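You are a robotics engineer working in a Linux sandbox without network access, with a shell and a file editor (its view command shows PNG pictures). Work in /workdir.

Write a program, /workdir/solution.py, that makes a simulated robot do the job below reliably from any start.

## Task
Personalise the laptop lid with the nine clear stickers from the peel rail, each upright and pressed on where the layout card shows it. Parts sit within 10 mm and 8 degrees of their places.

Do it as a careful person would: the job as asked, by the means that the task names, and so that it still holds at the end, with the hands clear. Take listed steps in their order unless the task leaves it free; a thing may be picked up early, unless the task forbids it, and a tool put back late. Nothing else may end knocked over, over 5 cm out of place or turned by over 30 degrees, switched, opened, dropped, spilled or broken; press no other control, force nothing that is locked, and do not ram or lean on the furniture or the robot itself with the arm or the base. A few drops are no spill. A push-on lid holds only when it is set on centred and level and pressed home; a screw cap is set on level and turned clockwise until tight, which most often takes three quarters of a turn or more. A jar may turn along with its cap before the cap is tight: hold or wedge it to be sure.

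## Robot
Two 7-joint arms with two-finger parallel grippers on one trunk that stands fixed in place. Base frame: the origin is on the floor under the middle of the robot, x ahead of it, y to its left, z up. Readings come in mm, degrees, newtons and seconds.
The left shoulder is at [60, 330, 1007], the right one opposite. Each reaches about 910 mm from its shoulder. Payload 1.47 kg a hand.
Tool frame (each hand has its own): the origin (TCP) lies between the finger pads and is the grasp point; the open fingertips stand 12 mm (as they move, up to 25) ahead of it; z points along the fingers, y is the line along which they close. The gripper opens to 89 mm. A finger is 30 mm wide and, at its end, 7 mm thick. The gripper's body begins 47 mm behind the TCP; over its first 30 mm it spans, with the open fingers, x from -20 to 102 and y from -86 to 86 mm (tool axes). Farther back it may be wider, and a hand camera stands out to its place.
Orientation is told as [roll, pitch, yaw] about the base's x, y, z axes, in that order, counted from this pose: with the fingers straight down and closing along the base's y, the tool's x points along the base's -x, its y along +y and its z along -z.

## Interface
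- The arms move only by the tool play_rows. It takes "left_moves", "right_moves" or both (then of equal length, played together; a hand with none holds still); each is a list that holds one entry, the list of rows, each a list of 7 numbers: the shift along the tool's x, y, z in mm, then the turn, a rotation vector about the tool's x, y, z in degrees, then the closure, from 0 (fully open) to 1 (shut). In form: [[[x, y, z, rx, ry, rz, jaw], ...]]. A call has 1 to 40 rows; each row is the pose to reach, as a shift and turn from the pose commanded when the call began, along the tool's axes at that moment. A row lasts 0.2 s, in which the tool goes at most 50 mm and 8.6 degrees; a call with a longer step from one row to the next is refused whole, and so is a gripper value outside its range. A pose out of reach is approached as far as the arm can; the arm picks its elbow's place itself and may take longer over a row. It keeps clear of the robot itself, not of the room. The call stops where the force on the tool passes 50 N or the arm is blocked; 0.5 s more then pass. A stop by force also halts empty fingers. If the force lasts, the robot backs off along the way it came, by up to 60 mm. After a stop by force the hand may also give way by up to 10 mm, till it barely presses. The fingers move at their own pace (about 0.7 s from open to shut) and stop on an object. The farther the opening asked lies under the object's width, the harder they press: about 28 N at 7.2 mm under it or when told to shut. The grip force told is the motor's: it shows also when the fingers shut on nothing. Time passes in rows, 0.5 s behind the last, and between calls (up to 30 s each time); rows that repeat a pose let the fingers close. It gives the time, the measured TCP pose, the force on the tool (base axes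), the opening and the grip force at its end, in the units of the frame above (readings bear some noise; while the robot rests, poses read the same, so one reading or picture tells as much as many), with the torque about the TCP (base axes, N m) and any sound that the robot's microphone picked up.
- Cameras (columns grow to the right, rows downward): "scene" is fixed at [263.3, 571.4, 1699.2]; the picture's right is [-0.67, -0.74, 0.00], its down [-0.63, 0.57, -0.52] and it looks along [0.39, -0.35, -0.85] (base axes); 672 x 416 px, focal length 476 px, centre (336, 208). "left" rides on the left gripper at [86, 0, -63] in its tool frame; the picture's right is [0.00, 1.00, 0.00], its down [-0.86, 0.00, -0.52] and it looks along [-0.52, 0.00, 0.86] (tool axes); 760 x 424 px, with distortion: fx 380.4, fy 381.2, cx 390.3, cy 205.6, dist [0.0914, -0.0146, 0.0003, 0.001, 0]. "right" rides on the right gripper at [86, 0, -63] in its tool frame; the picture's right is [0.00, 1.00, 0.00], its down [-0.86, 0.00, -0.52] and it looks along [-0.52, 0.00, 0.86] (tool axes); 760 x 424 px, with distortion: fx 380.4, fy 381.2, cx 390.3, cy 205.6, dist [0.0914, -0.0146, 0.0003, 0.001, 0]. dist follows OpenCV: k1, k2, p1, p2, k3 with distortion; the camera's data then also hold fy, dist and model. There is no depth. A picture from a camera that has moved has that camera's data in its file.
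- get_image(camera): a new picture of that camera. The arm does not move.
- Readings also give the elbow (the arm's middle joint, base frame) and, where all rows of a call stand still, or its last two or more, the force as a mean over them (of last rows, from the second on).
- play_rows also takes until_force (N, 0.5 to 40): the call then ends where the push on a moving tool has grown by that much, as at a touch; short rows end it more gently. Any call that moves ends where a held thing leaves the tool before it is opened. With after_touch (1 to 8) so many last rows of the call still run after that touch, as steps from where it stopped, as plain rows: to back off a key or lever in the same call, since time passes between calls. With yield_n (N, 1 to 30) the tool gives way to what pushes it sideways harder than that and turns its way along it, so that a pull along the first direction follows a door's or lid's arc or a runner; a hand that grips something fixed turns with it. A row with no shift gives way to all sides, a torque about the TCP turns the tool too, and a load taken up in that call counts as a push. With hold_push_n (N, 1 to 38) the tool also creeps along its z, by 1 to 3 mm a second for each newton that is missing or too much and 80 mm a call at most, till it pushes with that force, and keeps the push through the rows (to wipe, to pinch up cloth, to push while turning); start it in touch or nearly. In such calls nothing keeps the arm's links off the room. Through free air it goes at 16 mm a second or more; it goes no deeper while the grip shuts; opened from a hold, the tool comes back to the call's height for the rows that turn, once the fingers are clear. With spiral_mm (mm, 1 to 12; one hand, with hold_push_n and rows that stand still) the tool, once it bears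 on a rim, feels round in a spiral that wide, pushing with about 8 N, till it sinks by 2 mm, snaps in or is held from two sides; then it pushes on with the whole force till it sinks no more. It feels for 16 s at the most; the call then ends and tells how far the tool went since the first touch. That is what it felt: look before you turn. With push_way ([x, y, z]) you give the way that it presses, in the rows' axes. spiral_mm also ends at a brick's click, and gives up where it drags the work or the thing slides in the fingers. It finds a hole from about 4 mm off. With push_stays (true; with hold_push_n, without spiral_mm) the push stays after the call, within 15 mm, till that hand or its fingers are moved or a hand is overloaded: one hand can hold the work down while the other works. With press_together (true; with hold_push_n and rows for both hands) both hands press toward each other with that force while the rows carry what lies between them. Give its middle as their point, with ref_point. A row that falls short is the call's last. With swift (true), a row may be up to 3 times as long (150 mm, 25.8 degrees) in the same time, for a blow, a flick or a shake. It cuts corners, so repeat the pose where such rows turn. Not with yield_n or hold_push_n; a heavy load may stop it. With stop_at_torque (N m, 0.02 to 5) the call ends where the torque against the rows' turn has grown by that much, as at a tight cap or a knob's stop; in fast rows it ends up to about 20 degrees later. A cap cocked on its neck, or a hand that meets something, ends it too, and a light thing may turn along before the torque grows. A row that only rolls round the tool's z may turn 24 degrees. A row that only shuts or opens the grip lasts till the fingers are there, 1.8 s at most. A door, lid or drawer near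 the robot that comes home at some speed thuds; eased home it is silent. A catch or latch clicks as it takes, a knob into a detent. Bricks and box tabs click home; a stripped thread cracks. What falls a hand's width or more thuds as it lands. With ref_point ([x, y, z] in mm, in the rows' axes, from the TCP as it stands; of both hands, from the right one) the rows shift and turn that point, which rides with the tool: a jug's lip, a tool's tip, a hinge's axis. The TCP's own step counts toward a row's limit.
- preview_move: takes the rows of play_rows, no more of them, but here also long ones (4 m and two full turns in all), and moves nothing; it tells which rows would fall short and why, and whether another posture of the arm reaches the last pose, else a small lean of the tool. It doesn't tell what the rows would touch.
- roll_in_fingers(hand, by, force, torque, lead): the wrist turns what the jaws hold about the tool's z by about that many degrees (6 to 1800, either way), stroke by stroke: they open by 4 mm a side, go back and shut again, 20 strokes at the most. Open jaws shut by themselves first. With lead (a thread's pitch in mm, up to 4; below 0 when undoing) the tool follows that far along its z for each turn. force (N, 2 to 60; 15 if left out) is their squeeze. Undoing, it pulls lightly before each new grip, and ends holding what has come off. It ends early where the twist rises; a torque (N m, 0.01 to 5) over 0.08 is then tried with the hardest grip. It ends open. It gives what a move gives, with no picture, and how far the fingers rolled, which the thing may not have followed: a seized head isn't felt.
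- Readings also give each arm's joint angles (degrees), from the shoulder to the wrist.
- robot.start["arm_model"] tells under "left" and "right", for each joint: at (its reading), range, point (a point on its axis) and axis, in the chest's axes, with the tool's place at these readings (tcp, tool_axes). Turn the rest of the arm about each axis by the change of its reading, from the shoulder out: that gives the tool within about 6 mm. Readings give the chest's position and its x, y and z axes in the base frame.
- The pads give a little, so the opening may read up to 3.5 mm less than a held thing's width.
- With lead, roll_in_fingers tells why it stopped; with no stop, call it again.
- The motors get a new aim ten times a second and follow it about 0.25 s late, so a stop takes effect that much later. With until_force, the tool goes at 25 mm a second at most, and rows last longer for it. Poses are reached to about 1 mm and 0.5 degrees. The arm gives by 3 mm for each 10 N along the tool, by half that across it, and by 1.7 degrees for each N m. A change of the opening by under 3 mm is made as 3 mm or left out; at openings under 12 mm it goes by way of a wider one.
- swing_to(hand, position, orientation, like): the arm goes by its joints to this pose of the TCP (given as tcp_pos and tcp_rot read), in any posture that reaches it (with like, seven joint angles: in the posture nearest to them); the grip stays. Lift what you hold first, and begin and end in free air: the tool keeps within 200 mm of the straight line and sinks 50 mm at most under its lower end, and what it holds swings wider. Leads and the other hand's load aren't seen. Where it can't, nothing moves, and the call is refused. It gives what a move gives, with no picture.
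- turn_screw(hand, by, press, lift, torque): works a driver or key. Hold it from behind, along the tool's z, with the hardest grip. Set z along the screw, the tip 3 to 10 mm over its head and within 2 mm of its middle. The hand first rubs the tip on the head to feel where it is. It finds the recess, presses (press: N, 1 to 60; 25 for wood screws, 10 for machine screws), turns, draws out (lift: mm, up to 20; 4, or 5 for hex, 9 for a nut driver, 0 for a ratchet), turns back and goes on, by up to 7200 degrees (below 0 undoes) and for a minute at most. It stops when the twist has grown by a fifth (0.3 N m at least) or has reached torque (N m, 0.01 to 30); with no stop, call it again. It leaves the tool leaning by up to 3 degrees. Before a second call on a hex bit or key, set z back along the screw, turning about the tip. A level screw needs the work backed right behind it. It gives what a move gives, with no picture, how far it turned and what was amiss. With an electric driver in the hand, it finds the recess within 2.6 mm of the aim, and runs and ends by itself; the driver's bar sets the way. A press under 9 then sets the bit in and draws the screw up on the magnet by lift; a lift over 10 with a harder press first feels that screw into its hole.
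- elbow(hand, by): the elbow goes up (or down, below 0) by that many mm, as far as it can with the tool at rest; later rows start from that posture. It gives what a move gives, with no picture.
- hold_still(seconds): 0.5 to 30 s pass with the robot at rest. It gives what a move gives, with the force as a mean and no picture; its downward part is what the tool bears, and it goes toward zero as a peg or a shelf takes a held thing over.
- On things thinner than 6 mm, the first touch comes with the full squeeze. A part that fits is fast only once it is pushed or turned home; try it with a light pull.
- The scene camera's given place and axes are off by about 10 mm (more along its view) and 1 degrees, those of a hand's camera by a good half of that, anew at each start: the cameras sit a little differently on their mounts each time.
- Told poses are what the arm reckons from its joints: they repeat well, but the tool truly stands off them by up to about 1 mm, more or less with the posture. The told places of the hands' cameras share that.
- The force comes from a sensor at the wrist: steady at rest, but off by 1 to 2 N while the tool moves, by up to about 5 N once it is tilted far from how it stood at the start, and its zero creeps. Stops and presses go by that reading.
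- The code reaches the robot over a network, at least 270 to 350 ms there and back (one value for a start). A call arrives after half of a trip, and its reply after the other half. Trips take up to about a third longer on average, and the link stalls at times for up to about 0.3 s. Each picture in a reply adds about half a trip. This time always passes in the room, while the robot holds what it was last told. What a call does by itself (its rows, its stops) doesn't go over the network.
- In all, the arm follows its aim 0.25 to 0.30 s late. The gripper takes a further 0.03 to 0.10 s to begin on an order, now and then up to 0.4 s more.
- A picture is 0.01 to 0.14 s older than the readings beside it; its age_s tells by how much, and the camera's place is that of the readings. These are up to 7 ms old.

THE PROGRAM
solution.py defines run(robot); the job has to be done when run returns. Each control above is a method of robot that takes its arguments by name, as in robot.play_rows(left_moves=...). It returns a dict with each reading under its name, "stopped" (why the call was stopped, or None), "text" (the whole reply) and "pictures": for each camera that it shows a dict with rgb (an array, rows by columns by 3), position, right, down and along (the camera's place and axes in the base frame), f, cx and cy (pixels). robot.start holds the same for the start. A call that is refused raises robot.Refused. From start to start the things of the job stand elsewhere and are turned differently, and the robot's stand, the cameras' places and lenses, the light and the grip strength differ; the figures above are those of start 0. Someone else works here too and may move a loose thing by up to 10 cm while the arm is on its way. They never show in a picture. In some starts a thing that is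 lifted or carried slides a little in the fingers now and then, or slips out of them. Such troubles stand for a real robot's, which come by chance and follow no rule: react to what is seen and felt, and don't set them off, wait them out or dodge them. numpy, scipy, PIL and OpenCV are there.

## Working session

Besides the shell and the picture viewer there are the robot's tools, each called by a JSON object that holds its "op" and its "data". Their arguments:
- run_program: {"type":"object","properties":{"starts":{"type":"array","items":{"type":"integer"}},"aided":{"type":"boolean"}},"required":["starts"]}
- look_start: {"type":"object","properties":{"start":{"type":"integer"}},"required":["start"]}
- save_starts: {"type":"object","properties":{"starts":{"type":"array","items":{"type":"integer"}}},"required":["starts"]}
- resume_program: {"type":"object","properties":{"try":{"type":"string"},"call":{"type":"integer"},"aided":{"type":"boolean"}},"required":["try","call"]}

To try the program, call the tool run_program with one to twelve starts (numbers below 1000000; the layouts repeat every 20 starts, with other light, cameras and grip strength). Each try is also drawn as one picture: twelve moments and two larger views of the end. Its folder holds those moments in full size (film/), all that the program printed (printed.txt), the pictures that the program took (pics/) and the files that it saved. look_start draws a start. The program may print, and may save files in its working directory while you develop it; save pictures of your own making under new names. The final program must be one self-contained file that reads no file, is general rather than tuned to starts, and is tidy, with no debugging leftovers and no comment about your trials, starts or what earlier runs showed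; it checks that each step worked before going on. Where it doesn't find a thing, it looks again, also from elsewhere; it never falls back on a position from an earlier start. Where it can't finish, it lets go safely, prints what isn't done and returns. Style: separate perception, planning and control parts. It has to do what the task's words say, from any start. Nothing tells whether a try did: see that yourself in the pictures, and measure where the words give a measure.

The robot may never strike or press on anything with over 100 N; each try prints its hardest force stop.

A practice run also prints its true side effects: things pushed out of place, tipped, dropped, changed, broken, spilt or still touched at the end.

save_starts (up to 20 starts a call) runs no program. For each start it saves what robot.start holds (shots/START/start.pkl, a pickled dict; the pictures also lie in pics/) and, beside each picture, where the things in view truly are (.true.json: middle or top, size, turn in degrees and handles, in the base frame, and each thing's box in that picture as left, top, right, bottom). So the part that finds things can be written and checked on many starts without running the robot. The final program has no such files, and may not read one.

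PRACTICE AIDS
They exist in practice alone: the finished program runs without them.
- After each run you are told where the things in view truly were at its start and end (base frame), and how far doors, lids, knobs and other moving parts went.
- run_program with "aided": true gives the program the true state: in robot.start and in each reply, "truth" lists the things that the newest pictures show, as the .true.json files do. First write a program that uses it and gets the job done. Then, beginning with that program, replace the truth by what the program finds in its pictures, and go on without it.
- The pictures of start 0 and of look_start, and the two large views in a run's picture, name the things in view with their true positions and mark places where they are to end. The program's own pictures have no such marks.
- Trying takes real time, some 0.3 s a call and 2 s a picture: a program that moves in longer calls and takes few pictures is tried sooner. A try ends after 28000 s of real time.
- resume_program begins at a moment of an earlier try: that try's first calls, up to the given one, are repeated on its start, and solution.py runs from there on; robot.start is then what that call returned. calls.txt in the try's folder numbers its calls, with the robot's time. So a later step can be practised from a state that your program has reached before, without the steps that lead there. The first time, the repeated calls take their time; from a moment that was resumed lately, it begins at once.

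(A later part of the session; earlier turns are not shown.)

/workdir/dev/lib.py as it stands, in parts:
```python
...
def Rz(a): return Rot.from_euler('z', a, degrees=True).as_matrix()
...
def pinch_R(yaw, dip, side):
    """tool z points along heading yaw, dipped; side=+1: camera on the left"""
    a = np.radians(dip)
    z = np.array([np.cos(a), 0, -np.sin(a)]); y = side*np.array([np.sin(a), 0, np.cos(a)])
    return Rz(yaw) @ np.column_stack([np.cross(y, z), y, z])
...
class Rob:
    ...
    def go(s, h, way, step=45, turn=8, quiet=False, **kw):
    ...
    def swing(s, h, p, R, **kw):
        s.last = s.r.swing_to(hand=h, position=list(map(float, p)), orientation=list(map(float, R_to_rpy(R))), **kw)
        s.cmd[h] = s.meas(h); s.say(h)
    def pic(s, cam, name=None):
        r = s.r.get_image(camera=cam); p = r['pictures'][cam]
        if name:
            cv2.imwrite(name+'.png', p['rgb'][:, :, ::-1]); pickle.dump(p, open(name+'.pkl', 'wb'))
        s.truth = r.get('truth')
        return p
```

{"op": "run_program", "data": {"starts": [0], "aided": true}}

```text
start 0: the program ran to its end; ended at 19 s after 13 calls; force stops 0; side effects: none; picture: runs/003_start0/film.png
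truly, at the start (base frame, mm): laptop middle [645.0, 335.0, 753.0], turned 90.0 degrees; clear letter n sticker middle [603.0, 90.0, 810.0], turned -93.0 degrees; clear sun sticker middle [600.0, 41.0, 810.0], turned -93.0 degrees; clear letter d sticker middle [597.0, -9.0, 810.0], turned -93.0 degrees; clear letter r sticker middle [594.0, -59.0, 810.0], turned -93.0 degrees; clear fir sticker middle [591.0, -109.0, 810.0], turned -93.0 degrees; clear letter e sticker middle [588.0, -159.0, 810.0], turned -93.0 degrees; clear letter o sticker middle [585.0, -209.0, 810.0], turned -93.0 degrees; clear mountain sticker middle [582.0, -259.0, 810.0], turned -93.0 degrees; clear letter i sticker middle [579.0, -309.0, 810.0], turned -93.0 degrees; sticker peel rail middle [628.0, -111.0, 775.0], turned -93.0 degrees
truly, at the end (base frame, mm): laptop middle [645.0, 335.0, 753.0], turned 90.0 degrees; clear letter n sticker middle [603.0, 90.0, 810.0], turned -93.0 degrees; clear sun sticker middle [600.0, 41.0, 810.0], turned -93.0 degrees; clear letter d sticker middle [597.0, -9.0, 810.0], turned -93.0 degrees; clear letter r sticker middle [594.0, -59.0, 810.0], turned -93.0 degrees; clear fir sticker middle [591.0, -109.0, 810.0], turned -93.0 degrees; clear letter e sticker middle [588.0, -159.0, 810.0], turned -93.0 degrees; clear letter o sticker middle [585.0, -209.0, 810.0], turned -93.0 degrees; clear mountain sticker middle [582.0, -259.0, 810.0], turned -93.0 degrees; clear letter i sticker middle [579.0, -309.0, 810.0], turned -93.0 degrees; motorbike sticker middle [666.0, 357.0, 778.0], turned -81.0 degrees; laptop lid middle [646.0, 335.0, 772.0], turned to -0.0 degrees (shut 0.0, open 100.0); layout card middle [905.0, 442.0, 829.0], turned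 -89.0 degrees; sticker peel rail middle [628.0, -111.0, 775.0], turned -93.0 degrees; clear explore sticker middle [761.0, -331.0, 740.0], turned -97.0 degrees; backing of the explore sticker middle [762.0, -322.0, 740.0], turned -97.0 degrees
truly, parts that move: laptop lid turns from 0 (shut) to 100 (open) degrees: -0 at the start, -0 to -0 on the way, -0 at the end; printer power button slides from 0 (shut) to 2 (open) mm: -0 at the start, -0 to -0 on the way, -0 at the end; printer tray extension slides from 0 (shut) to 82 (open) mm: 0 at the start, 0 to 0 on the way, 0 at the end; printer paper flap turns from 0 (shut) to 90 (open) degrees: 90 at the start, 90 to 90 on the way, 90 at the end
 -89.2, 150.5, -153.7, 30.3, -129.2] stop None 
[{'name': 'laptop', 'centre': [645.0, 335.0, 753.0], 'size': [358.0, 258.0, 26.0], 'yaw': 90.0, 'tilt': 0, 'foot_top_z': [740.0, 765.0]}, {'name': 'clear letter n sticker', 'centre': [603.0, 90.0, 810.0], 'size': [38.0, 52.0, 0.0], 'yaw': -93.0, 'tilt': 0, 'foot_top_z': [810.0, 810.0]}, {'name': 'clear sun sticker', 'centre': [600.0, 41.0, 810.0], 'size': [38.0, 52.0, 0.0], 'yaw': -93.0, 'tilt': 0, 'foot_top_z': [810.0, 810.0]}, {'name': 'clear letter d sticker', 'centre': [597.0, -9.0, 810.0], 'size': [38.0, 52.0, 0.0], 'yaw': -93.0, 'tilt': 0, 'foot_top_z': [810.0, 810.0]}, {'name': 'clear letter r sticker', 'centre': [594.0, -59.0, 810.0], 'size': [38.0, 52.0, 0.0], 'yaw': -93.0, 'tilt': 0, 'foot_top_z': [810.0, 810.0]}, {'name': 'clear fir sticker', 'centre': [591.0, -109.0, 810.0], 'size': [38.0, 52.0, 0.0], 'yaw': -93.0, 'tilt': 0, 'foot_top_z': [810.0, 810.0]}, {'name': 'clear letter e sticker', 'centre': [588.0, -159.0, 810.0], 'size': [38.0, 52.0, 0.0], 'yaw': -93.0, 'tilt': 0, 'foot_top_z': [810.0, 810.0]}, {'name': 'clear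 letter o sticker', 'centre': [585.0, -209.0, 810.0], 'size': [38.0, 52.0, 0.0], 'yaw': -93.0, 'tilt': 0, 'foot_top_z': [810.0, 810.0]}, {'name': 'clear mountain sticker', 'centre': [582.0, -259.0, 810.0], 'size': [38.0, 52.0, 0.0], 'yaw': -93.0, 'tilt': 0, 'foot_top_z': [810.0, 810.0]}, {'name': 'clear letter i sticker', 'centre': [579.0, -309.0, 810.0], 'size': [38.0, 52.0, 0.0], 'yaw': -93.0, 'tilt': 0, 'foot_top_z': [810.0, 810.0]}, {'name': 'motorbike sticker', 'centre': [666.0, 357.0, 778.0], 'size': [150.0, 100.0, 0.0], 'yaw': -81.0, 'tilt': 0, 'foot_top_z': [777.0, 778.0]}, {'name': 'laptop lid', 'centre': [646.0, 335.0, 772.0], 'handles': [[775.0, 335.0, 770.0]], 'moves': 'turns', 'axis': [0.0, -1.0, 0.0], 'pivot': [526.0, 335.0, 767.0], 'now': -0.0, 'shut_open': [0.0, 100.0]}, {'name': 'layout card', 'centre': [905.0, 442.0, 829.0], 'size': [260.0, 133.0, 179.0], 'yaw': -89.0, 'tilt': 0, 'foot_top_z': [740.0, 919.0]}, {'name': 'sticker peel rail', 'centre': [628.0, -111.0, 775.0], 'size': [460.0, 83.0, 70.0], 'yaw': -93.0, 'tilt': 0, 'foot_top_z': [740.0, 810.0]}, {'name': 'clear explore sticker', 'centre': [761.0, -331.0, 740.0], 'size': [110.0, 60.0, 0.0], 'yaw': -97.0, 'tilt': 0, 'foot_top_z': [740.0, 741.0]}, {'name': 'backing of the explore sticker', 'centre': [762.0, -322.0, 740.0], 'size': [134.0, 72.0, 0.0], 'yaw': -97.0, 'tilt': 0, 'foot_top_z': [740.0, 740.0]}]
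```

```bash
cd /workdir/runs/003_start0; ls -R . | head -80; cat calls.txt; head -c 6000 printed.txt | tail -c 3800
```

```text
.:
calls.txt
card.pkl
card.png
card2.pkl
card2.png
film
film.png
lid.pkl
lid.png
pics
printed.txt
rail.pkl
rail.png
rail2.pkl
rail2.png
sc.pkl
sc.png
solution.py

./film:
00_0s.png
01_0s.png
02_6s.png
03_6s.png
04_11s.png
05_11s.png
06_17s.png
07_17s.png
08_19s.png
09_19s.png
10_19s.png
11_19s.png

./pics:
000_left.json
000_left.png
000_right.json
000_right.png
000_scene.json
000_scene.png
002_left.json
002_left.png
005_left.json
005_left.png
007_left.json
007_left.png
009_right.json
009_right.png
015_right.json
015_right.png
016_scene.json
016_scene.png
1 3.9 s play_rows
2 4.2 s get_image
3 6.1 s play_rows
4 6.4 s get_image
5 8.6 s play_rows
6 8.9 s get_image
7 11.0 s play_rows
8 11.3 s get_image
9 13.0 s play_rows
10 16.7 s play_rows
11 18.1 s play_rows
12 18.4 s get_image
13 18.9 s get_image
torque: [0.01, -0.02, 0.0]
right_width: 88.8
right_gripper_force: 0.0
right_joint angles: [85.4, -23.1, -50.6, 115.2, -17.9, 80.3, -139.6]
right_elbow: [94.0, -417.0, 1289.9]
left joints allow a turn about the tool's z of: [0.0, -360.0]
chest position: [0.1, 0.1, 1007.1]
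chest axes: [[1.0, 0.0, 0.0], [0.0, 1.0, 0.0], [0.0, 0.0, 1.0]]
dict_keys(['stopped', 'text', 'clock', 'left_tcp_pos', 'left_tcp_rot', 'left_wrist_force', 'left_wrist_torque', 'left_width', 'left_gripper_force', 'left_joint angles', 'left_elbow', 'right_tcp_pos', 'right_tcp_rot', 'right_wrist_force', 'right_wrist_torque', 'right_width', 'right_gripper_force', 'right_joint angles', 'right_elbow', "left joints allow a turn about the tool's z of", 'chest position', 'chest axes', 'truth', 'pictures']) dict_keys([])
left t 6.1 pos [719.5, 389.2, 1000.7] rot [0.1, -19.8, 0.0] F [-0.1, 0.6, 0.3] w 88.8 g 0.1 q [-33.5, 26.1, 34.8, 88.3, -17.3, 50.7, -175.2] stop None 
left t 8.6 pos [740.4, 389.3, 960.0] rot [-0.2, -29.9, 0.1] F [-0.3, 0.5, 1.0] w 88.8 g 0.1 q [-34.3, 27.2, 33.0, 98.5, -21.0, 29.6, -172.3] stop None 
right t 11.0 pos [560.0, -159.8, 880.7] rot [-0.2, 0.3, -2.8] F [0.2, -0.1, 0.5] w 88.8 g 0.1 q [65.2, 25.3, -52.0, 109.7, 23.7, 56.8, -174.8] stop None 
right t 13.0 pos [559.3, -160.1, 1000.4] rot [0.0, 0.0, -2.8] F [-0.1, 0.1, 0.0] w 88.8 g 0.1 q [64.2, 15.0, -51.2, 99.0, 12.3, 71.9, -167.1] stop None 
right t 16.7 pos [500.1, -329.5, 900.0] rot [-55.2, -0.1, 87.0] F [0.0, 0.0, 0.0] w 88.8 g 0.1 q [58.4, -27.6, -65.4, 153.9, -144.8, 22.9, -144.5] stop None 
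right t 18.1 pos [520.2, -309.5, 850.7] rot [-55.3, -0.1, 86.9] F [0.1, 0.0, -0.2] w 88.8 g 0.2 q [87.8, -20.5, -89.2, 150.5, -153.7, 30.3, -129.2] stop None 
[{'name': 'laptop', 'centre': [645.0, 335.0, 753.0], 'size': [358.0, 258.0, 26.0], 'yaw': 90.0, 'tilt': 0, 'foot_top_z': [740.0, 765.0]}, {'name': 'clear letter n sticker', 'centre': [603.0, 90.0, 810.0], 'size': [38.0, 52.0, 0.0], 'yaw': -93.0, 'tilt': 0, 'foot_top_z': [810.0, 810.0]}, {'name': 'clear sun sticker', 'centre': [600.0, 41.0, 810.0], 'size': [38.0, 52.0, 0.0], 'yaw': -93.0, 'tilt': 0, 'foot_top_z': [810.0, 810.0]}, {'name': 'clear letter d sticker', 'centre': [597.0, -9.0, 810.0], 'size': [38.0, 52.0, 0.0], 'yaw': -93.0, 'tilt': 0, 'foot_top_z': [810.0, 810.0]}, {'name': 'clear letter r sticker', 'centre': [594.0, -59.0, 810.0], 'size': [38.0, 52.0, 0.0], 'yaw': -93.0, 'tilt': 0, 'foot_top_z': [810.0, 810.0]}, {'name': 'clear fir sticker', 'centre': [591.0, -109.0, 810.0], 'size': [38.0, 52.0, 0.0], 'yaw': -93.0, 'tilt': 0, 'foot_top_z': [810.0, 810.0]}, {'name': 'clear letter e sticker', 'centre': [588.0, -159.0, 810.0], 'size': [38.0, 52.0, 0.0], 'yaw': -93.0, 'tilt': 0, 'foot_top_z': [810.0, 810.0]}, {'name': 'clear letter o sticker', 'centre': [585.0, -209.0, 810.0], 'size': [38.0, 52.0, 0.0], 'yaw': -93.0, 'tilt': 0, 'foot_top_z': [810.0, 810.0]}, {'name': 'clear mountain sticker', 'centre': [582.0, -259.0, 810.0], 'size': [38.0, 52.0, 0.0], 'yaw': -93.0, 'tilt': 0, 'foot_top_z': [810.0, 810.0]}, {'name': 'clear letter i sticker', 'centre': [579.0, -309.0, 810.0], 'size': [38.0, 52.0, 0.0], 'yaw': -93.0, 'tilt': 0, 'foot_top_z': [810.0, 810.0]}, {'name': 'motorbike sticker', 'centre': [666.0, 357.0, 778.0], 'size': [150.0, 100.0, 0.0], 'yaw': -81.0, 'tilt': 0, 'foot_top_z': [777.0, 778.0]}, {'name':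 'laptop lid', 'centre': [646.0, 335.0, 772.0], 'handles': [[775.0, 335.0, 770.0]], 'moves': 'turns', 'axis': [0.0, -1.0, 0.0], 'pivot': [526.0, 335.0, 767.0], 'now': -0.0, 'shut_open': [0.0, 100.0]}, {'name': 'layout card', 'centre': [905.0, 442.0, 829.0], 'size': [260.0, 133.0, 179.0], 'yaw': -89.0, 'tilt': 0, 'foot_top_z': [740.0, 919.0]}, {'name': 'sticker peel rail', 'centre': [628.0, -111.0, 775.0], 'size': [460.0, 83.0, 70.0], 
```

View /workdir/runs/003_start0/film.png

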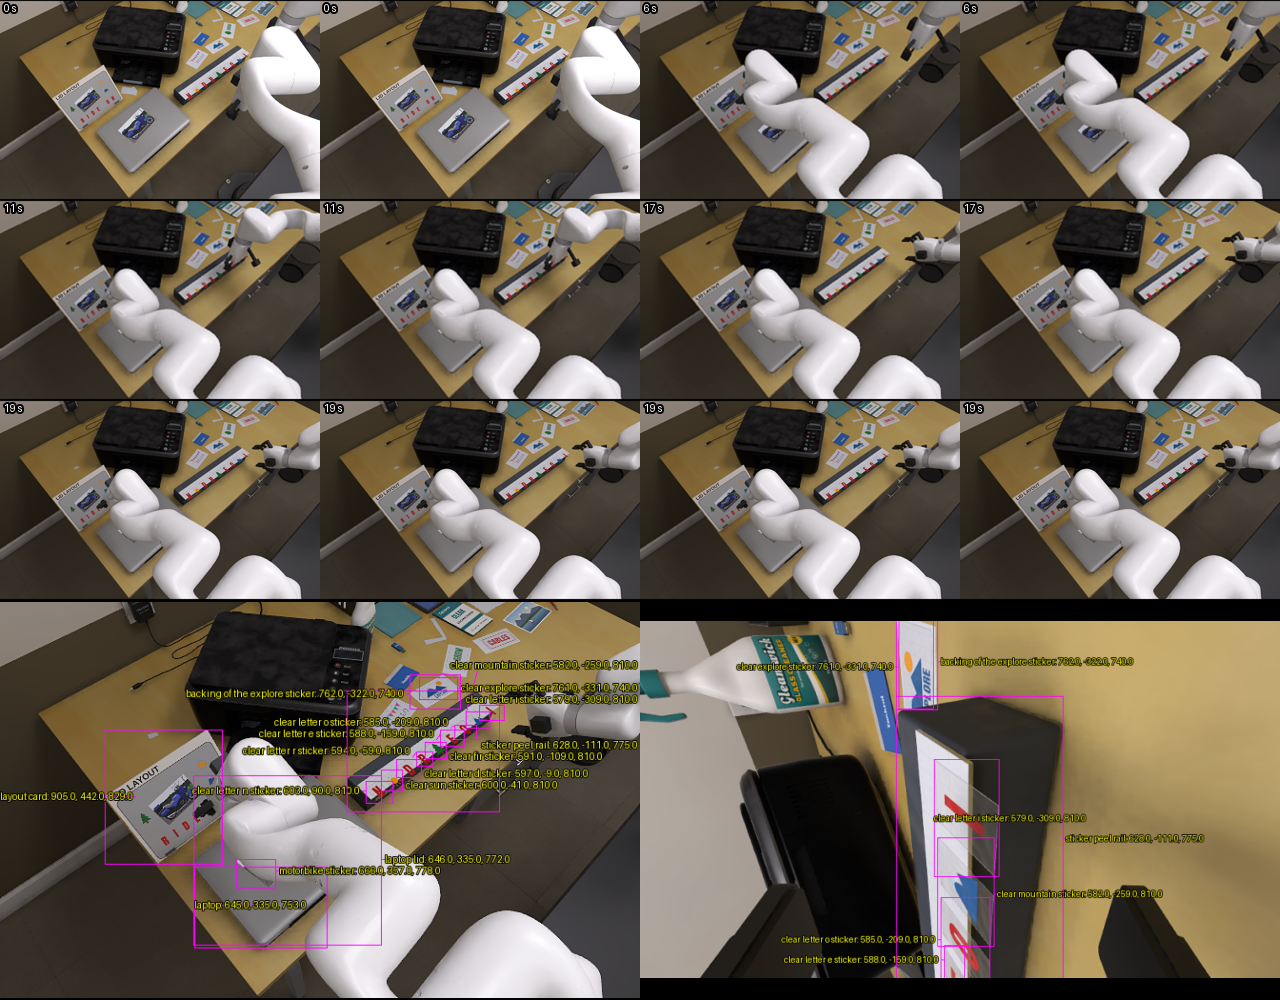

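```bash
cd /workdir/runs/003_start0; python3 -c "
import cv2,numpy as np
f=lambda n:cv2.imread(n+'.png')[::-1,::-1]
cv2.imwrite('../../viz/a.png',np.vstack([np.hstack([f('lid'),f('card')]),np.hstack([f('card2'),f('rail')])]))
cv2.imwrite('../../viz/b.png',cv2.resize(cv2.rotate(cv2.imread('rail2.png'),cv2.ROTATE_90_CLOCKWISE),None,fx=1.5,fy=1.5))
"
```

```text
(no output)
```

View /workdir/viz/a.png

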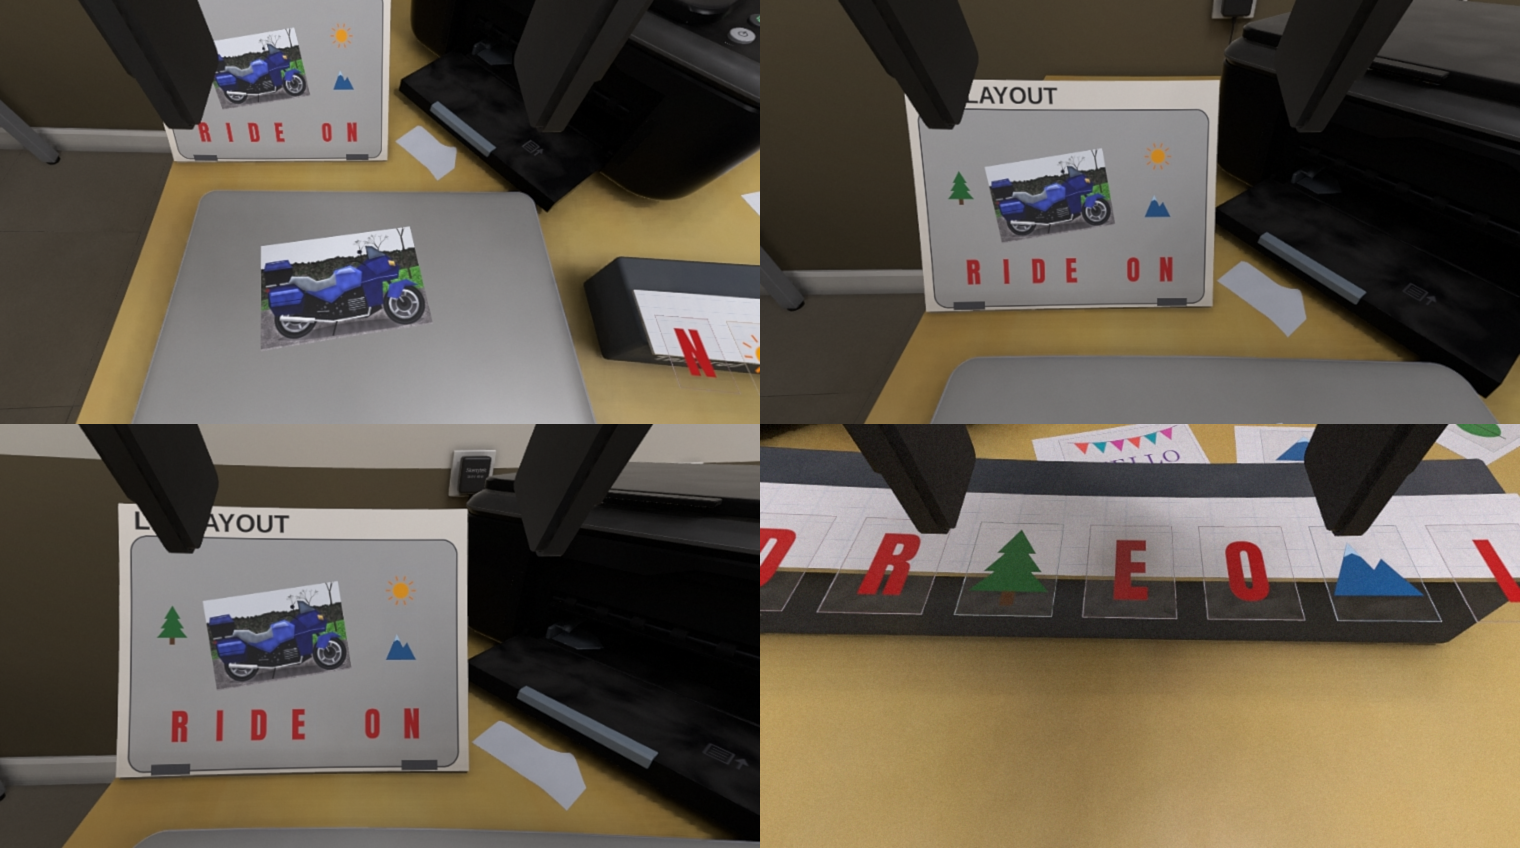

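View /workdir/viz/b.png

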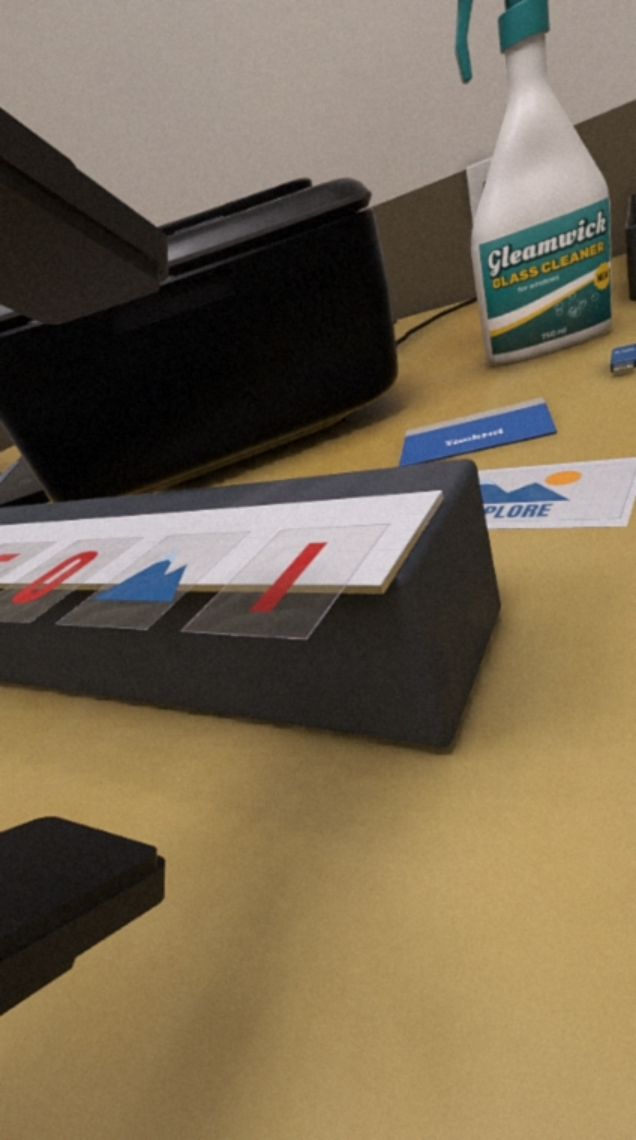

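```bash
cd /workdir/dev; cat > vis.py <<'EOF'
import numpy as np, cv2, pickle
def project(p, X):
    X = np.asarray(X, float) - p['position']
    z = X @ p['along']; x = X @ p['right']/z; y = X @ p['down']/z
    if 'dist' in p:
        k1,k2,p1,p2,k3 = p['dist']; r2 = x*x+y*y; g = 1+r2*(k1+r2*(k2+r2*k3))
        x, y = x*g+2*p1*x*y+p2*(r2+2*x*x), y*g+p1*(r2+2*y*y)+2*p2*x*y
    return np.stack([p['f']*x+p['cx'], p.get('fy',p['f'])*y+p['cy']], -1)
def rect(p, o, u, v, w, h, s):
    a, b = np.meshgrid((np.arange(int(w*s))+.5)/s-w/2, h/2-(np.arange(int(h*s))+.5)/s)
    uv = project(p, np.array(o)+a[...,None]*u+b[...,None]*v).astype(np.float32)
    return cv2.remap(p['rgb'], uv[...,0], uv[...,1], cv2.INTER_CUBIC)
EOF
python3 -c "
from vis import *
p=pickle.load(open('../runs/003_start0/rail.pkl','rb'))
a=np.radians(-93.4);u=np.array([np.cos(a),np.sin(a),0]);v=np.array([-u[1],u[0],0])
im=rect(p,[588,-159,810],u,v,300,140,5)[:,:,::-1].copy()
for k in range(-60,70,10):
    cv2.line(im,(0,350-5*k),(30,350-5*k),(0,255,255),1);cv2.putText(im,str(k),(32,354-5*k),0,.4,(0,255,255))
cv2.drawMarker(im,(750,350),(0,255,0))
p=pickle.load(open('../runs/003_start0/lid.pkl','rb'))
im2=rect(p,[646,335,778],np.array([0,-1,0]),np.array([1,0,0]),500,300,3)[:,:,::-1].copy()
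cv2.rectangle(im2,(750-179*3,450-129*3),(750+179*3,450+129*3),(0,255,0),1)
cv2.imwrite('../viz/a.png',np.vstack([im,im2]))
"
```

```text
(no output)
```

View /workdir/viz/a.png

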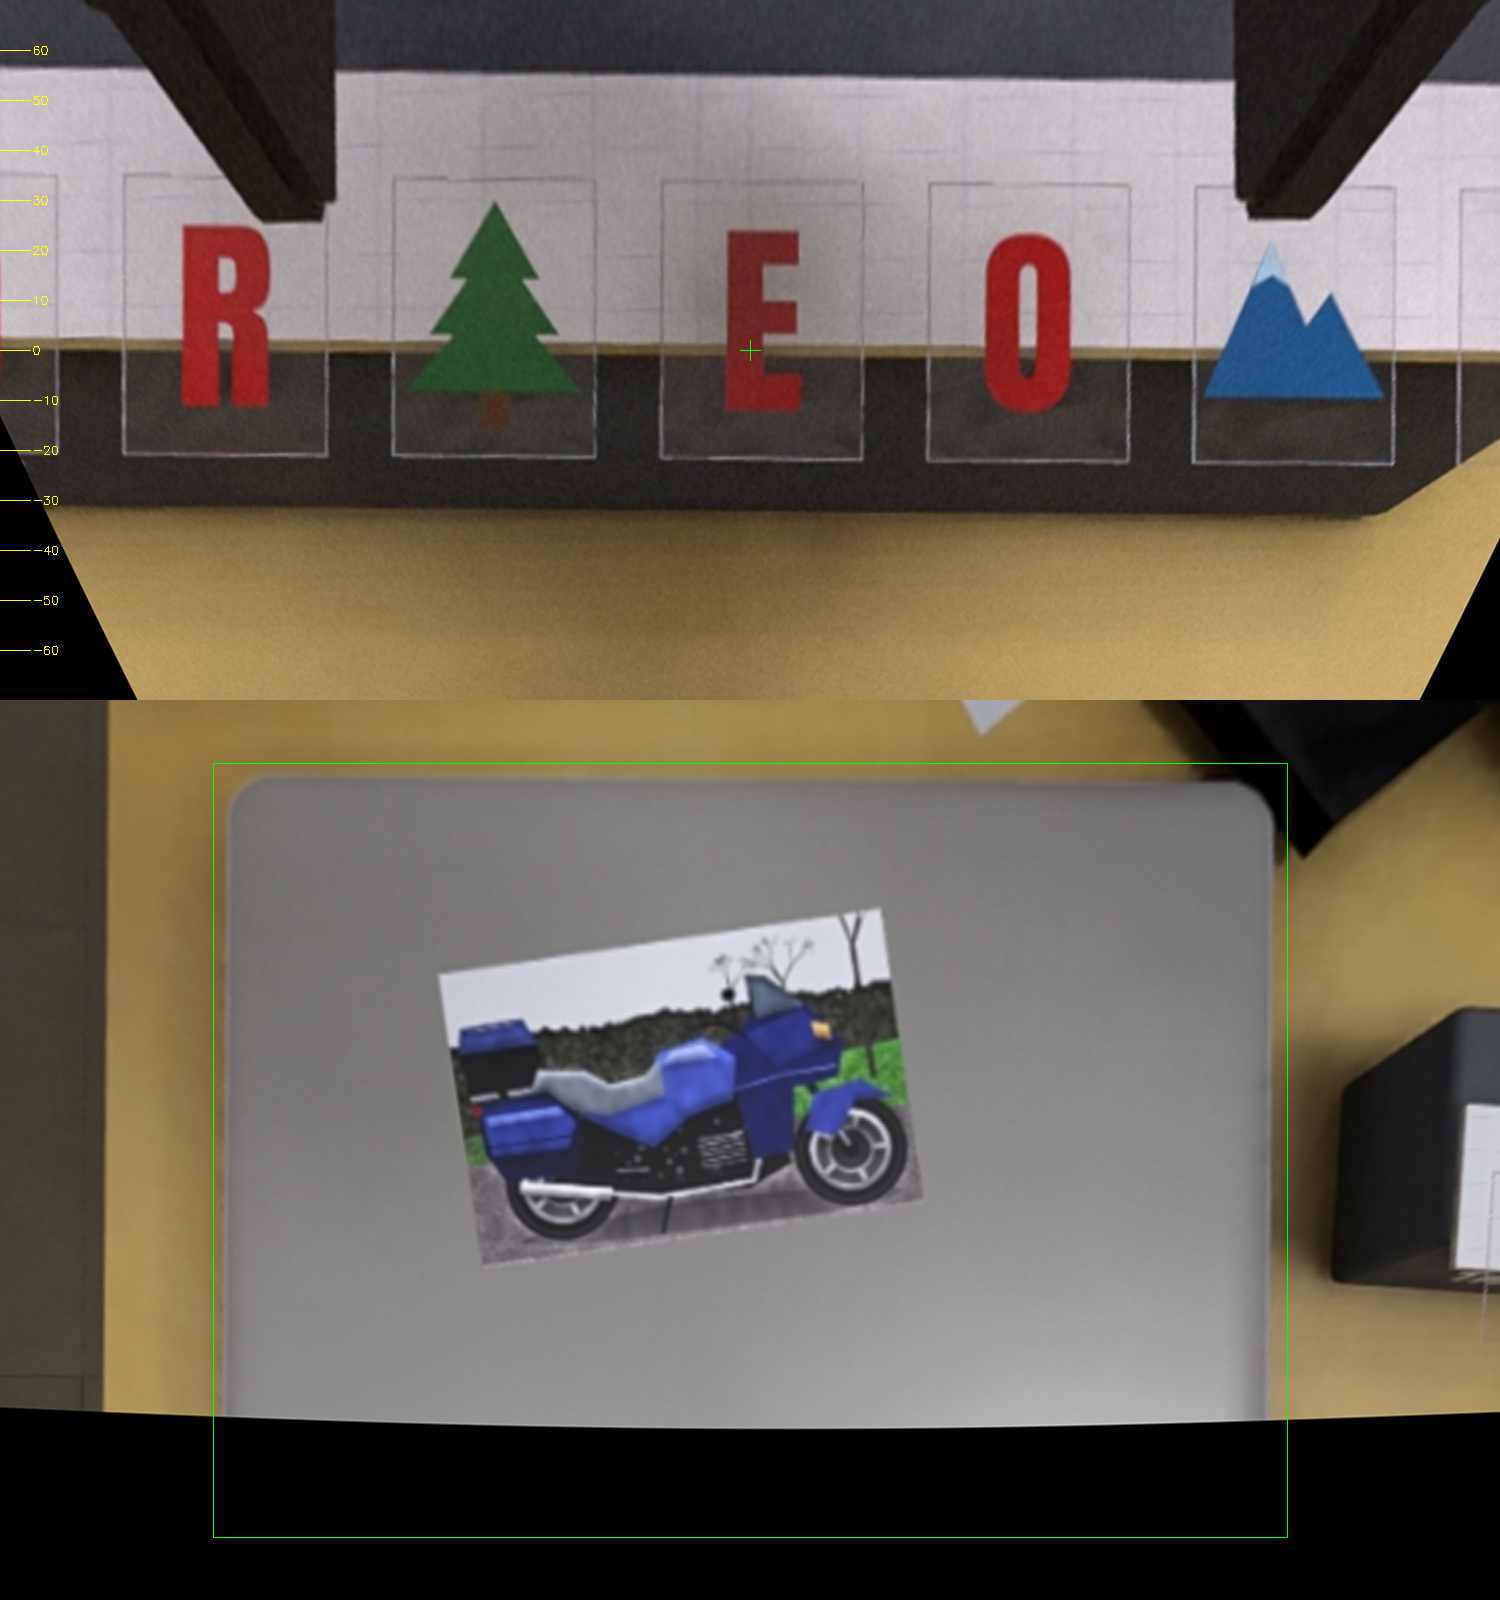

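```bash
cd /workdir/dev; cat > kin.py <<'EOF'
class Kin:
    def __init__(s, start, h):
        m = start['arm_model'][h]; C = np.array(start['chest axes']).T; o = np.array(start['chest position'])
        s.q0 = np.array(m['at']); s.lim = np.array(m['range'])
        s.pt = np.array(m['point']) @ C.T + o; s.ax = np.array(m['axis']) @ C.T
        s.ax /= np.linalg.norm(s.ax, axis=1, keepdims=True)
        s.tcp = C @ m['tcp'] + o; s.R = Rot.from_matrix(C @ np.array(m['tool_axes']).T).as_matrix()
        s.K = np.array([[[0,-a[2],a[1]],[a[2],0,-a[0]],[-a[1],a[0],0]] for a in s.ax]); s.K2 = s.K @ s.K
    def fk(s, q):
        d = np.radians(q - s.q0)
        Rs = np.eye(3) + np.sin(d)[:,None,None]*s.K + (1-np.cos(d))[:,None,None]*s.K2
        R = np.eye(3); t = np.zeros(3); P = np.empty((7,3)); A = np.empty((7,3))
        for i in range(7):
            P[i] = R @ s.pt[i] + t; A[i] = R @ s.ax[i]
            R = R @ Rs[i]; t = P[i] - R @ s.pt[i]
        return R @ s.tcp + t, R @ s.R, P, A
    def ik(s, p, R, q, it=60, margin=3):
        q = np.array(q, float)
        for _ in range(it):
            x, Q, P, A = s.fk(q)
            e = np.r_[p-x, 300*cv2.Rodrigues(R @ Q.T)[0].ravel()]
            if np.abs(e).max() < 0.5: return q
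            J = np.vstack([np.cross(A, x-P).T, 300*A.T])
            dq = np.degrees(J.T @ np.linalg.solve(J @ J.T + 100*np.eye(6), e))
            q = np.clip(q + dq*min(1, 25/np.abs(dq).max()), s.lim[:,0]+margin, s.lim[:,1]-margin)
        return None
EOF
cat lib.py kin.py > /tmp/k.py; cat >> /tmp/k.py <<'EOF'
np.set_printoptions(precision=0, suppress=True, linewidth=160)
st=pickle.load(open('../shots/0/start.pkl','rb'))
rng=np.random.default_rng(0)
for h in ['left','right']:
    k=Kin(st,h)
    print(h, k.fk(np.array([87.8, -20.5, -89.2, 150.5, -153.7, 30.3, -129.2]))[0], k.fk(np.zeros(7))[2], k.fk(np.zeros(7))[0],k.fk(np.zeros(7))[1])
k=Kin(st,'left')
for p in [[560,90,820],[560,400,795],[560,-300,820]]:
  for side in (1,-1):
    print(p,side)
    S=[]
    for i in range(60):
        q=k.ik(np.array(p),pinch_R(0,35,side),rng.uniform(k.lim[:,0],k.lim[:,1])*.7)
        if q is not None: S.append((k.fk(q)[2][3][2],q,k.fk(q)[2][3]))
    S.sort(key=lambda a:-a[0])
    for a in S[:6]: print('  ',a[1],a[2])
EOF
python3 /tmp/k.py
```

```text
left [520. 310. 851.] [[  60.  330. 1007.]
 [  60.  330. 1007.]
 [  60.  330. 1300.]
 [ 113.  330. 1300.]
 [  35.  330. 1643.]
 [  35.  330. 1643.]
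 [ -41.  330. 1740.]] [ -41.  330. 1889.] [[-1. -0. -0.]
 [ 0. -1.  0.]
 [-0.  0.  1.]]
right [ 520. -310.  851.] [[  60. -330. 1007.]
 [  60. -330. 1007.]
 [  60. -330. 1300.]
 [ 113. -330. 1300.]
 [  35. -330. 1643.]
 [  35. -330. 1643.]
 [ -41. -330. 1740.]] [ -41. -330. 1889.] [[-1. -0.  0.]
 [ 0. -1. -0.]
 [ 0. -0.  1.]]
[560, 90, 820] 1
   [  38.   19.   -8.  129. -126.   29. -119.] [ 179.  245. 1266.]
   [  86.   36.  -57.  123. -139.   10.  -87.] [ 119.  137. 1226.]
   [  87.   37.  -58.  122. -140.    9.  -85.] [ 117.  133. 1223.]
   [-127.  -35.  171.  133.   51.  -43.   83.] [ 192.  166. 1218.]
   [ 30.  36.  16. 131.  54. -53.  69.] [ 238.  209. 1213.]
   [ 27.  37.  20. 130.  55. -55.  68.] [ 245.  216. 1211.]
[560, 90, 820] -1
   [   7.   21.   25.  131. -125.   38.   53.] [ 205.  291. 1264.]
   [  64.   24.  -34.  127. -128.   22.   70.] [ 156.  202. 1258.]
   [  70.   26.  -41.  126. -129.   19.   73.] [ 148.  189. 1254.]
   [  72.   27.  -43.  126. -130.   18.   75.] [ 145.  183. 1251.]
   [  76.   29.  -47.  125. -131.   16.   78.] [ 139.  172. 1247.]
   [ -20.   30.   54.  132. -127.   48.   44.] [ 237.  350. 1246.]
[560, 400, 795] 1
   [ 18.  17. -26. 140. 161.  33. -71.] [ 193.  312. 1273.]
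   [ -52.   21.   40.  138.  172.   27. -102.] [ 174.  423. 1266.]
   [ -53.   21.   41.  138.  172.   27. -102.] [ 174.  425. 1265.]
   [ 51.  29. -57. 142. 155.  39. -52.] [ 198.  229. 1250.]
   [ 52.  29. -57. 142. 155.  39. -51.] [ 198.  227. 1250.]
   [ 54.  31. -60. 142. 155.  40. -49.] [ 198.  216. 1245.]
[560, 400, 795] -1
   [  1.  16. -11. 139. 163.  31. 102.] [ 190.  337. 1275.]
   [  2.  16. -11. 139. 163.  31. 103.] [ 190.  336. 1275.]
   [ 162.  -16. -172.  139.  165.   30.   95.] [ 186.  364. 1275.]
   [-32.  17.  21. 139. 167.  29.  89.] [ 182.  385. 1273.]
   [-134.  -25.  128.  141.  156.   37.  124.] [ 198.  248. 1258.]
   [ -6.  34. -10. 149. -17. -60. -85.] [ 266.  361. 1219.]
[560, -300, 820] 1
   [-122.  -70. -172.   47.  -73.   55. -170.] [ 209.   77. 1058.]
   [-122.  -70. -172.   47.  -73.   55. -170.] [ 209.   77. 1058.]
   [-122.  -70. -172.   47.  -73.   55. -170.] [ 209.   77. 1058.]
   [  57.   70.   11.   47.  -75.   56. -169.] [ 212.   79. 1057.]
   [  47.   74.   37.   47.  -99.   66. -169.] [ 235.   92. 1045.]
   [  46.   75.   40.   47. -102.   68. -169.] [ 238.   94. 1043.]
[560, -300, 820] -1
   [ 65.  70. -10.  48. -56.  49.   8.] [ 191.   68. 1059.]
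   [ 59.  70.   5.  47. -70.  54.  10.] [ 206.   76. 1058.]
   [ 70.  71. -21.  49. -44.  45.   5.] [ 178.   61. 1057.]
   [ 54.  71.  18.  46. -82.  59.  11.] [ 218.   83. 1055.]
   [ 76.  74. -36.  50. -26.  41.  -1.] [ 160.   53. 1049.]
   [ 77.  74. -37.  50. -25.  41.  -2.] [ 159.   52. 1048.]
```

```bash
cd /workdir/dev; cat > mk.sh <<'EOF'
#!/bin/bash
cat /workdir/dev/lib.py /workdir/dev/kin.py "$1" > /workdir/solution.py
EOF
cat >> lib.py <<'EOF'
def tr(b, key):
    for t in (b.truth or []):
        if key in t['name']: print('     ', t['name'], t['centre'], t.get('size'), t.get('yaw'), t.get('tilt'), t.get('foot_top_z'))
def J(w): return 1 - w/89.0
EOF
cat > e2.py <<'EOF'
def run(robot):
    b = Rob(robot)
    yaw=-3.4; dip=35; d=14
    v = Rz(yaw)[:,0]; c = np.array([603,90.5,810.0]); R = pinch_R(yaw, dip, -1); z = R[:,2]
    P = c + (d-26)*v; T = P - 24.2*z; up=np.array([0,0,1.])
    b.go('left', [(None,None,J(30))])
    b.swing('left', T-60*z+40*up, R, like=[30,36,16,131,54,-53,-110])
    b.go('left', [(T-40*z,R),(T,R)], step=15); b.pic('left','p1'); tr(b,'letter n')
    b.go('left', [(T,R,1)]); b.pic('left','p2'); tr(b,'letter n')
    b.go('left', [(T+5*up,R)],step=2); b.pic('left','p3'); tr(b,'letter n')
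    b.go('left', [(T+15*up+3*v,R)],step=2); b.pic('left','p4'); tr(b,'letter n')
    b.go('left', [(T+28*up+10*v,R)],step=2); b.pic('left','p5'); tr(b,'letter n')
    b.go('left', [(T+60*up+15*v,R)],step=4); b.pic('left','p6'); tr(b,'letter n')
EOF
cat > mont.py <<'EOF'
import sys,cv2,numpy as np,glob,os
d=sorted(glob.glob('/workdir/runs/*'))[-1] if sys.argv[1]=='-' else glob.glob('/workdir/runs/'+sys.argv[1]+'*')[0]
mode=sys.argv[2]; names=sys.argv[3:]
ims=[]
for n in names:
    im=cv2.imread(f'{d}/{n}.png')
    if mode=='cw': im=cv2.resize(cv2.rotate(im,cv2.ROTATE_90_CLOCKWISE)[200:560,0:330],None,fx=1.5,fy=1.5,interpolation=cv2.INTER_CUBIC)
    elif mode=='ccw': im=cv2.resize(cv2.rotate(im,cv2.ROTATE_90_COUNTERCLOCKWISE)[200:560,94:],None,fx=1.5,fy=1.5,interpolation=cv2.INTER_CUBIC)
    elif mode=='flip': im=im[::-1,::-1].copy()
    im=np.ascontiguousarray(im)
    cv2.putText(im,n,(5,20),0,.7,(0,255,255),2); ims.append(im)
nc=3 if mode in('cw','ccw') else 2
H=max(i.shape[0] for i in ims);W=max(i.shape[1] for i in ims)
ims=[cv2.copyMakeBorder(i,0,H-i.shape[0],0,W-i.shape[1],0) for i in ims]
while len(ims)%nc: ims.append(np.zeros_like(ims[0]))
cv2.imwrite('/workdir/viz/a.png',np.vstack([np.hstack(ims[i:i+nc]) for i in range(0,len(ims),nc)]))
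EOF
./mk.sh e2.py
```

```text
(no output)
```

{"op": "run_program", "data": {"starts": [0], "aided": true}}

```text
start 0: the program ran to its end; ended at 21 s after 14 calls; force stops 0; side effects: cut n is still touched; picture: runs/004_start0/film.png
truly, at the start (base frame, mm): laptop middle [645.0, 335.0, 753.0], turned 90.0 degrees; clear letter n sticker middle [603.0, 90.0, 810.0], turned -93.0 degrees; clear sun sticker middle [600.0, 41.0, 810.0], turned -93.0 degrees; clear letter d sticker middle [597.0, -9.0, 810.0], turned -93.0 degrees; clear letter r sticker middle [594.0, -59.0, 810.0], turned -93.0 degrees; clear fir sticker middle [591.0, -109.0, 810.0], turned -93.0 degrees; clear letter e sticker middle [588.0, -159.0, 810.0], turned -93.0 degrees; clear letter o sticker middle [585.0, -209.0, 810.0], turned -93.0 degrees; clear mountain sticker middle [582.0, -259.0, 810.0], turned -93.0 degrees; clear letter i sticker middle [579.0, -309.0, 810.0], turned -93.0 degrees; sticker peel rail middle [628.0, -111.0, 775.0], turned -93.0 degrees
truly, at the end (base frame, mm): laptop middle [645.0, 335.0, 753.0], turned 90.0 degrees; clear letter n sticker middle [616.0, 89.0, 863.0], turned -94.0 degrees; clear sun sticker middle [600.0, 41.0, 810.0], turned -93.0 degrees; clear letter d sticker middle [597.0, -9.0, 810.0], turned -93.0 degrees; clear letter r sticker middle [594.0, -59.0, 810.0], turned -93.0 degrees; clear fir sticker middle [591.0, -109.0, 810.0], turned -93.0 degrees; clear letter e sticker middle [588.0, -159.0, 810.0], turned -93.0 degrees; clear letter o sticker middle [585.0, -209.0, 810.0], turned -93.0 degrees; clear mountain sticker middle [582.0, -259.0, 810.0], turned -93.0 degrees; clear letter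 i sticker middle [579.0, -309.0, 810.0], turned -93.0 degrees; sticker peel rail middle [628.0, -111.0, 775.0], turned -93.0 degrees; printer power button middle [826.0, 36.0, 913.0], slid to -0.0 (shut 0.0, open 2.0); printer copy button middle [844.0, 14.0, 913.0], slid to -0.0 (shut 0.0, open 2.0); laptop lid middle [646.0, 335.0, 772.0], turned to -0.0 degrees (shut 0.0, open 100.0); printer scan button middle [861.0, -8.0, 913.0], slid to -0.0 (shut 0.0, open 2.0); motorbike sticker middle [666.0, 357.0, 778.0], turned -81.0 degrees
truly, parts that move: laptop lid turns from 0 (shut) to 100 (open) degrees: -0 at the start, -0 to -0 on the way, -0 at the end; printer power button slides from 0 (shut) to 2 (open) mm: -0 at the start, -0 to -0 on the way, -0 at the end; printer copy button slides from 0 (shut) to 2 (open) mm: -0 at the start, -0 to -0 on the way, -0 at the end; printer scan button slides from 0 (shut) to 2 (open) mm: -0 at the start, -0 to -0 on the way, -0 at the end
left t 1.4 pos [359.7, 156.0, 1098.6] rot [0.0, -0.1, 0.0] F [-0.1, 0.0, 0.0] w 30.4 g 0.1 q [60.9, -28.0, -22.9, 119.4, -10.6, 86.7, -139.0] stop None 
left t 5.0 pos [522.3, 95.0, 898.4] rot [-55.0, 0.0, 86.7] F [-0.4, 1.0, 1.7] w 30.4 g 0.1 q [27.0, 18.4, 23.1, 140.4, 62.7, -47.3, -118.8] stop None 
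left t 7.3 pos [571.0, 92.3, 823.6] rot [-55.0, 0.0, 86.4] F [-0.6, 0.9, 1.9] w 30.4 g 0.0 q [25.4, 35.7, 18.0, 132.0, 48.1, -51.8, -111.1] stop None 
      clear letter n sticker [603.0, 90.0, 810.0] [38.0, 52.0, 0.0] -93.0 0 [810.0, 810.0]
left t 9.5 pos [570.8, 92.3, 824.1] rot [-55.0, 0.0, 86.4] F [-1.0, 0.6, 2.1] w 0.3 g 23.4 q [25.4, 35.5, 18.0, 132.1, 48.0, -51.8, -111.0] stop None 
      clear letter n sticker [602.0, 90.0, 817.0] [38.0, 52.0, 0.0] -94.0 32 [807.0, 826.0]
left t 11.4 pos [571.0, 92.3, 828.5] rot [-55.0, 0.0, 86.4] F [-1.0, 0.7, 1.7] w 0.3 g 23.6 q [24.2, 35.0, 19.4, 132.1, 48.7, -51.8, -112.3] stop None 
      clear letter n sticker [604.0, 90.0, 816.0] [38.0, 52.0, 0.0] -94.0 5 [810.0, 822.0]
left t 14.0 pos [574.0, 92.7, 839.0] rot [-55.0, 0.0, 86.4] F [-0.6, 1.0, 1.6] w 0.3 g 22.9 q [24.4, 33.2, 19.2, 131.9, 50.0, -50.2, -113.7] stop None 
      clear letter n sticker [607.0, 91.0, 821.0] [38.0, 52.0, 0.0] -94.0 24 [810.0, 832.0]
left t 17.0 pos [581.7, 92.1, 852.0] rot [-55.0, 0.0, 86.4] F [-0.6, 0.8, 1.7] w 0.3 g 23.3 q [24.7, 31.4, 18.7, 130.8, 51.9, -47.9, -115.9] stop None 
      clear letter n sticker [612.0, 90.0, 830.0] [38.0, 52.0, 0.0] -94.0 36 [815.0, 845.0]
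left t 20.2 pos [586.1, 91.6, 883.8] rot [-55.0, 0.0, 86.4] F [-0.6, 0.7, 1.8] w 0.3 g 23.3 q [25.9, 26.4, 17.9, 129.8, 57.5, -43.7, -121.4] stop None 
      clear letter n sticker [616.0, 89.0, 863.0] [38.0, 52.0, 0.0] -94.0 36 [847.0, 878.0]
```

```bash
cd /workdir/dev; python3 mont.py - cw p1 p2 p3 p4 p5 p6; cat $(ls -d ../runs/* | tail -1)/printed.txt
```

```text
left t 1.4 pos [359.7, 156.0, 1098.6] rot [0.0, -0.1, 0.0] F [-0.1, 0.0, 0.0] w 30.4 g 0.1 q [60.9, -28.0, -22.9, 119.4, -10.6, 86.7, -139.0] stop None 
left t 5.0 pos [522.3, 95.0, 898.4] rot [-55.0, 0.0, 86.7] F [-0.4, 1.0, 1.7] w 30.4 g 0.1 q [27.0, 18.4, 23.1, 140.4, 62.7, -47.3, -118.8] stop None 
left t 7.3 pos [571.0, 92.3, 823.6] rot [-55.0, 0.0, 86.4] F [-0.6, 0.9, 1.9] w 30.4 g 0.0 q [25.4, 35.7, 18.0, 132.0, 48.1, -51.8, -111.1] stop None 
      clear letter n sticker [603.0, 90.0, 810.0] [38.0, 52.0, 0.0] -93.0 0 [810.0, 810.0]
left t 9.5 pos [570.8, 92.3, 824.1] rot [-55.0, 0.0, 86.4] F [-1.0, 0.6, 2.1] w 0.3 g 23.4 q [25.4, 35.5, 18.0, 132.1, 48.0, -51.8, -111.0] stop None 
      clear letter n sticker [602.0, 90.0, 817.0] [38.0, 52.0, 0.0] -94.0 32 [807.0, 826.0]
left t 11.4 pos [571.0, 92.3, 828.5] rot [-55.0, 0.0, 86.4] F [-1.0, 0.7, 1.7] w 0.3 g 23.6 q [24.2, 35.0, 19.4, 132.1, 48.7, -51.8, -112.3] stop None 
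      clear letter n sticker [604.0, 90.0, 816.0] [38.0, 52.0, 0.0] -94.0 5 [810.0, 822.0]
left t 14.0 pos [574.0, 92.7, 839.0] rot [-55.0, 0.0, 86.4] F [-0.6, 1.0, 1.6] w 0.3 g 22.9 q [24.4, 33.2, 19.2, 131.9, 50.0, -50.2, -113.7] stop None 
      clear letter n sticker [607.0, 91.0, 821.0] [38.0, 52.0, 0.0] -94.0 24 [810.0, 832.0]
left t 17.0 pos [581.7, 92.1, 852.0] rot [-55.0, 0.0, 86.4] F [-0.6, 0.8, 1.7] w 0.3 g 23.3 q [24.7, 31.4, 18.7, 130.8, 51.9, -47.9, -115.9] stop None 
      clear letter n sticker [612.0, 90.0, 830.0] [38.0, 52.0, 0.0] -94.0 36 [815.0, 845.0]
left t 20.2 pos [586.1, 91.6, 883.8] rot [-55.0, 0.0, 86.4] F [-0.6, 0.7, 1.8] w 0.3 g 23.3 q [25.9, 26.4, 17.9, 129.8, 57.5, -43.7, -121.4] stop None 
      clear letter n sticker [616.0, 89.0, 863.0] [38.0, 52.0, 0.0] -94.0 36 [847.0, 878.0]
```

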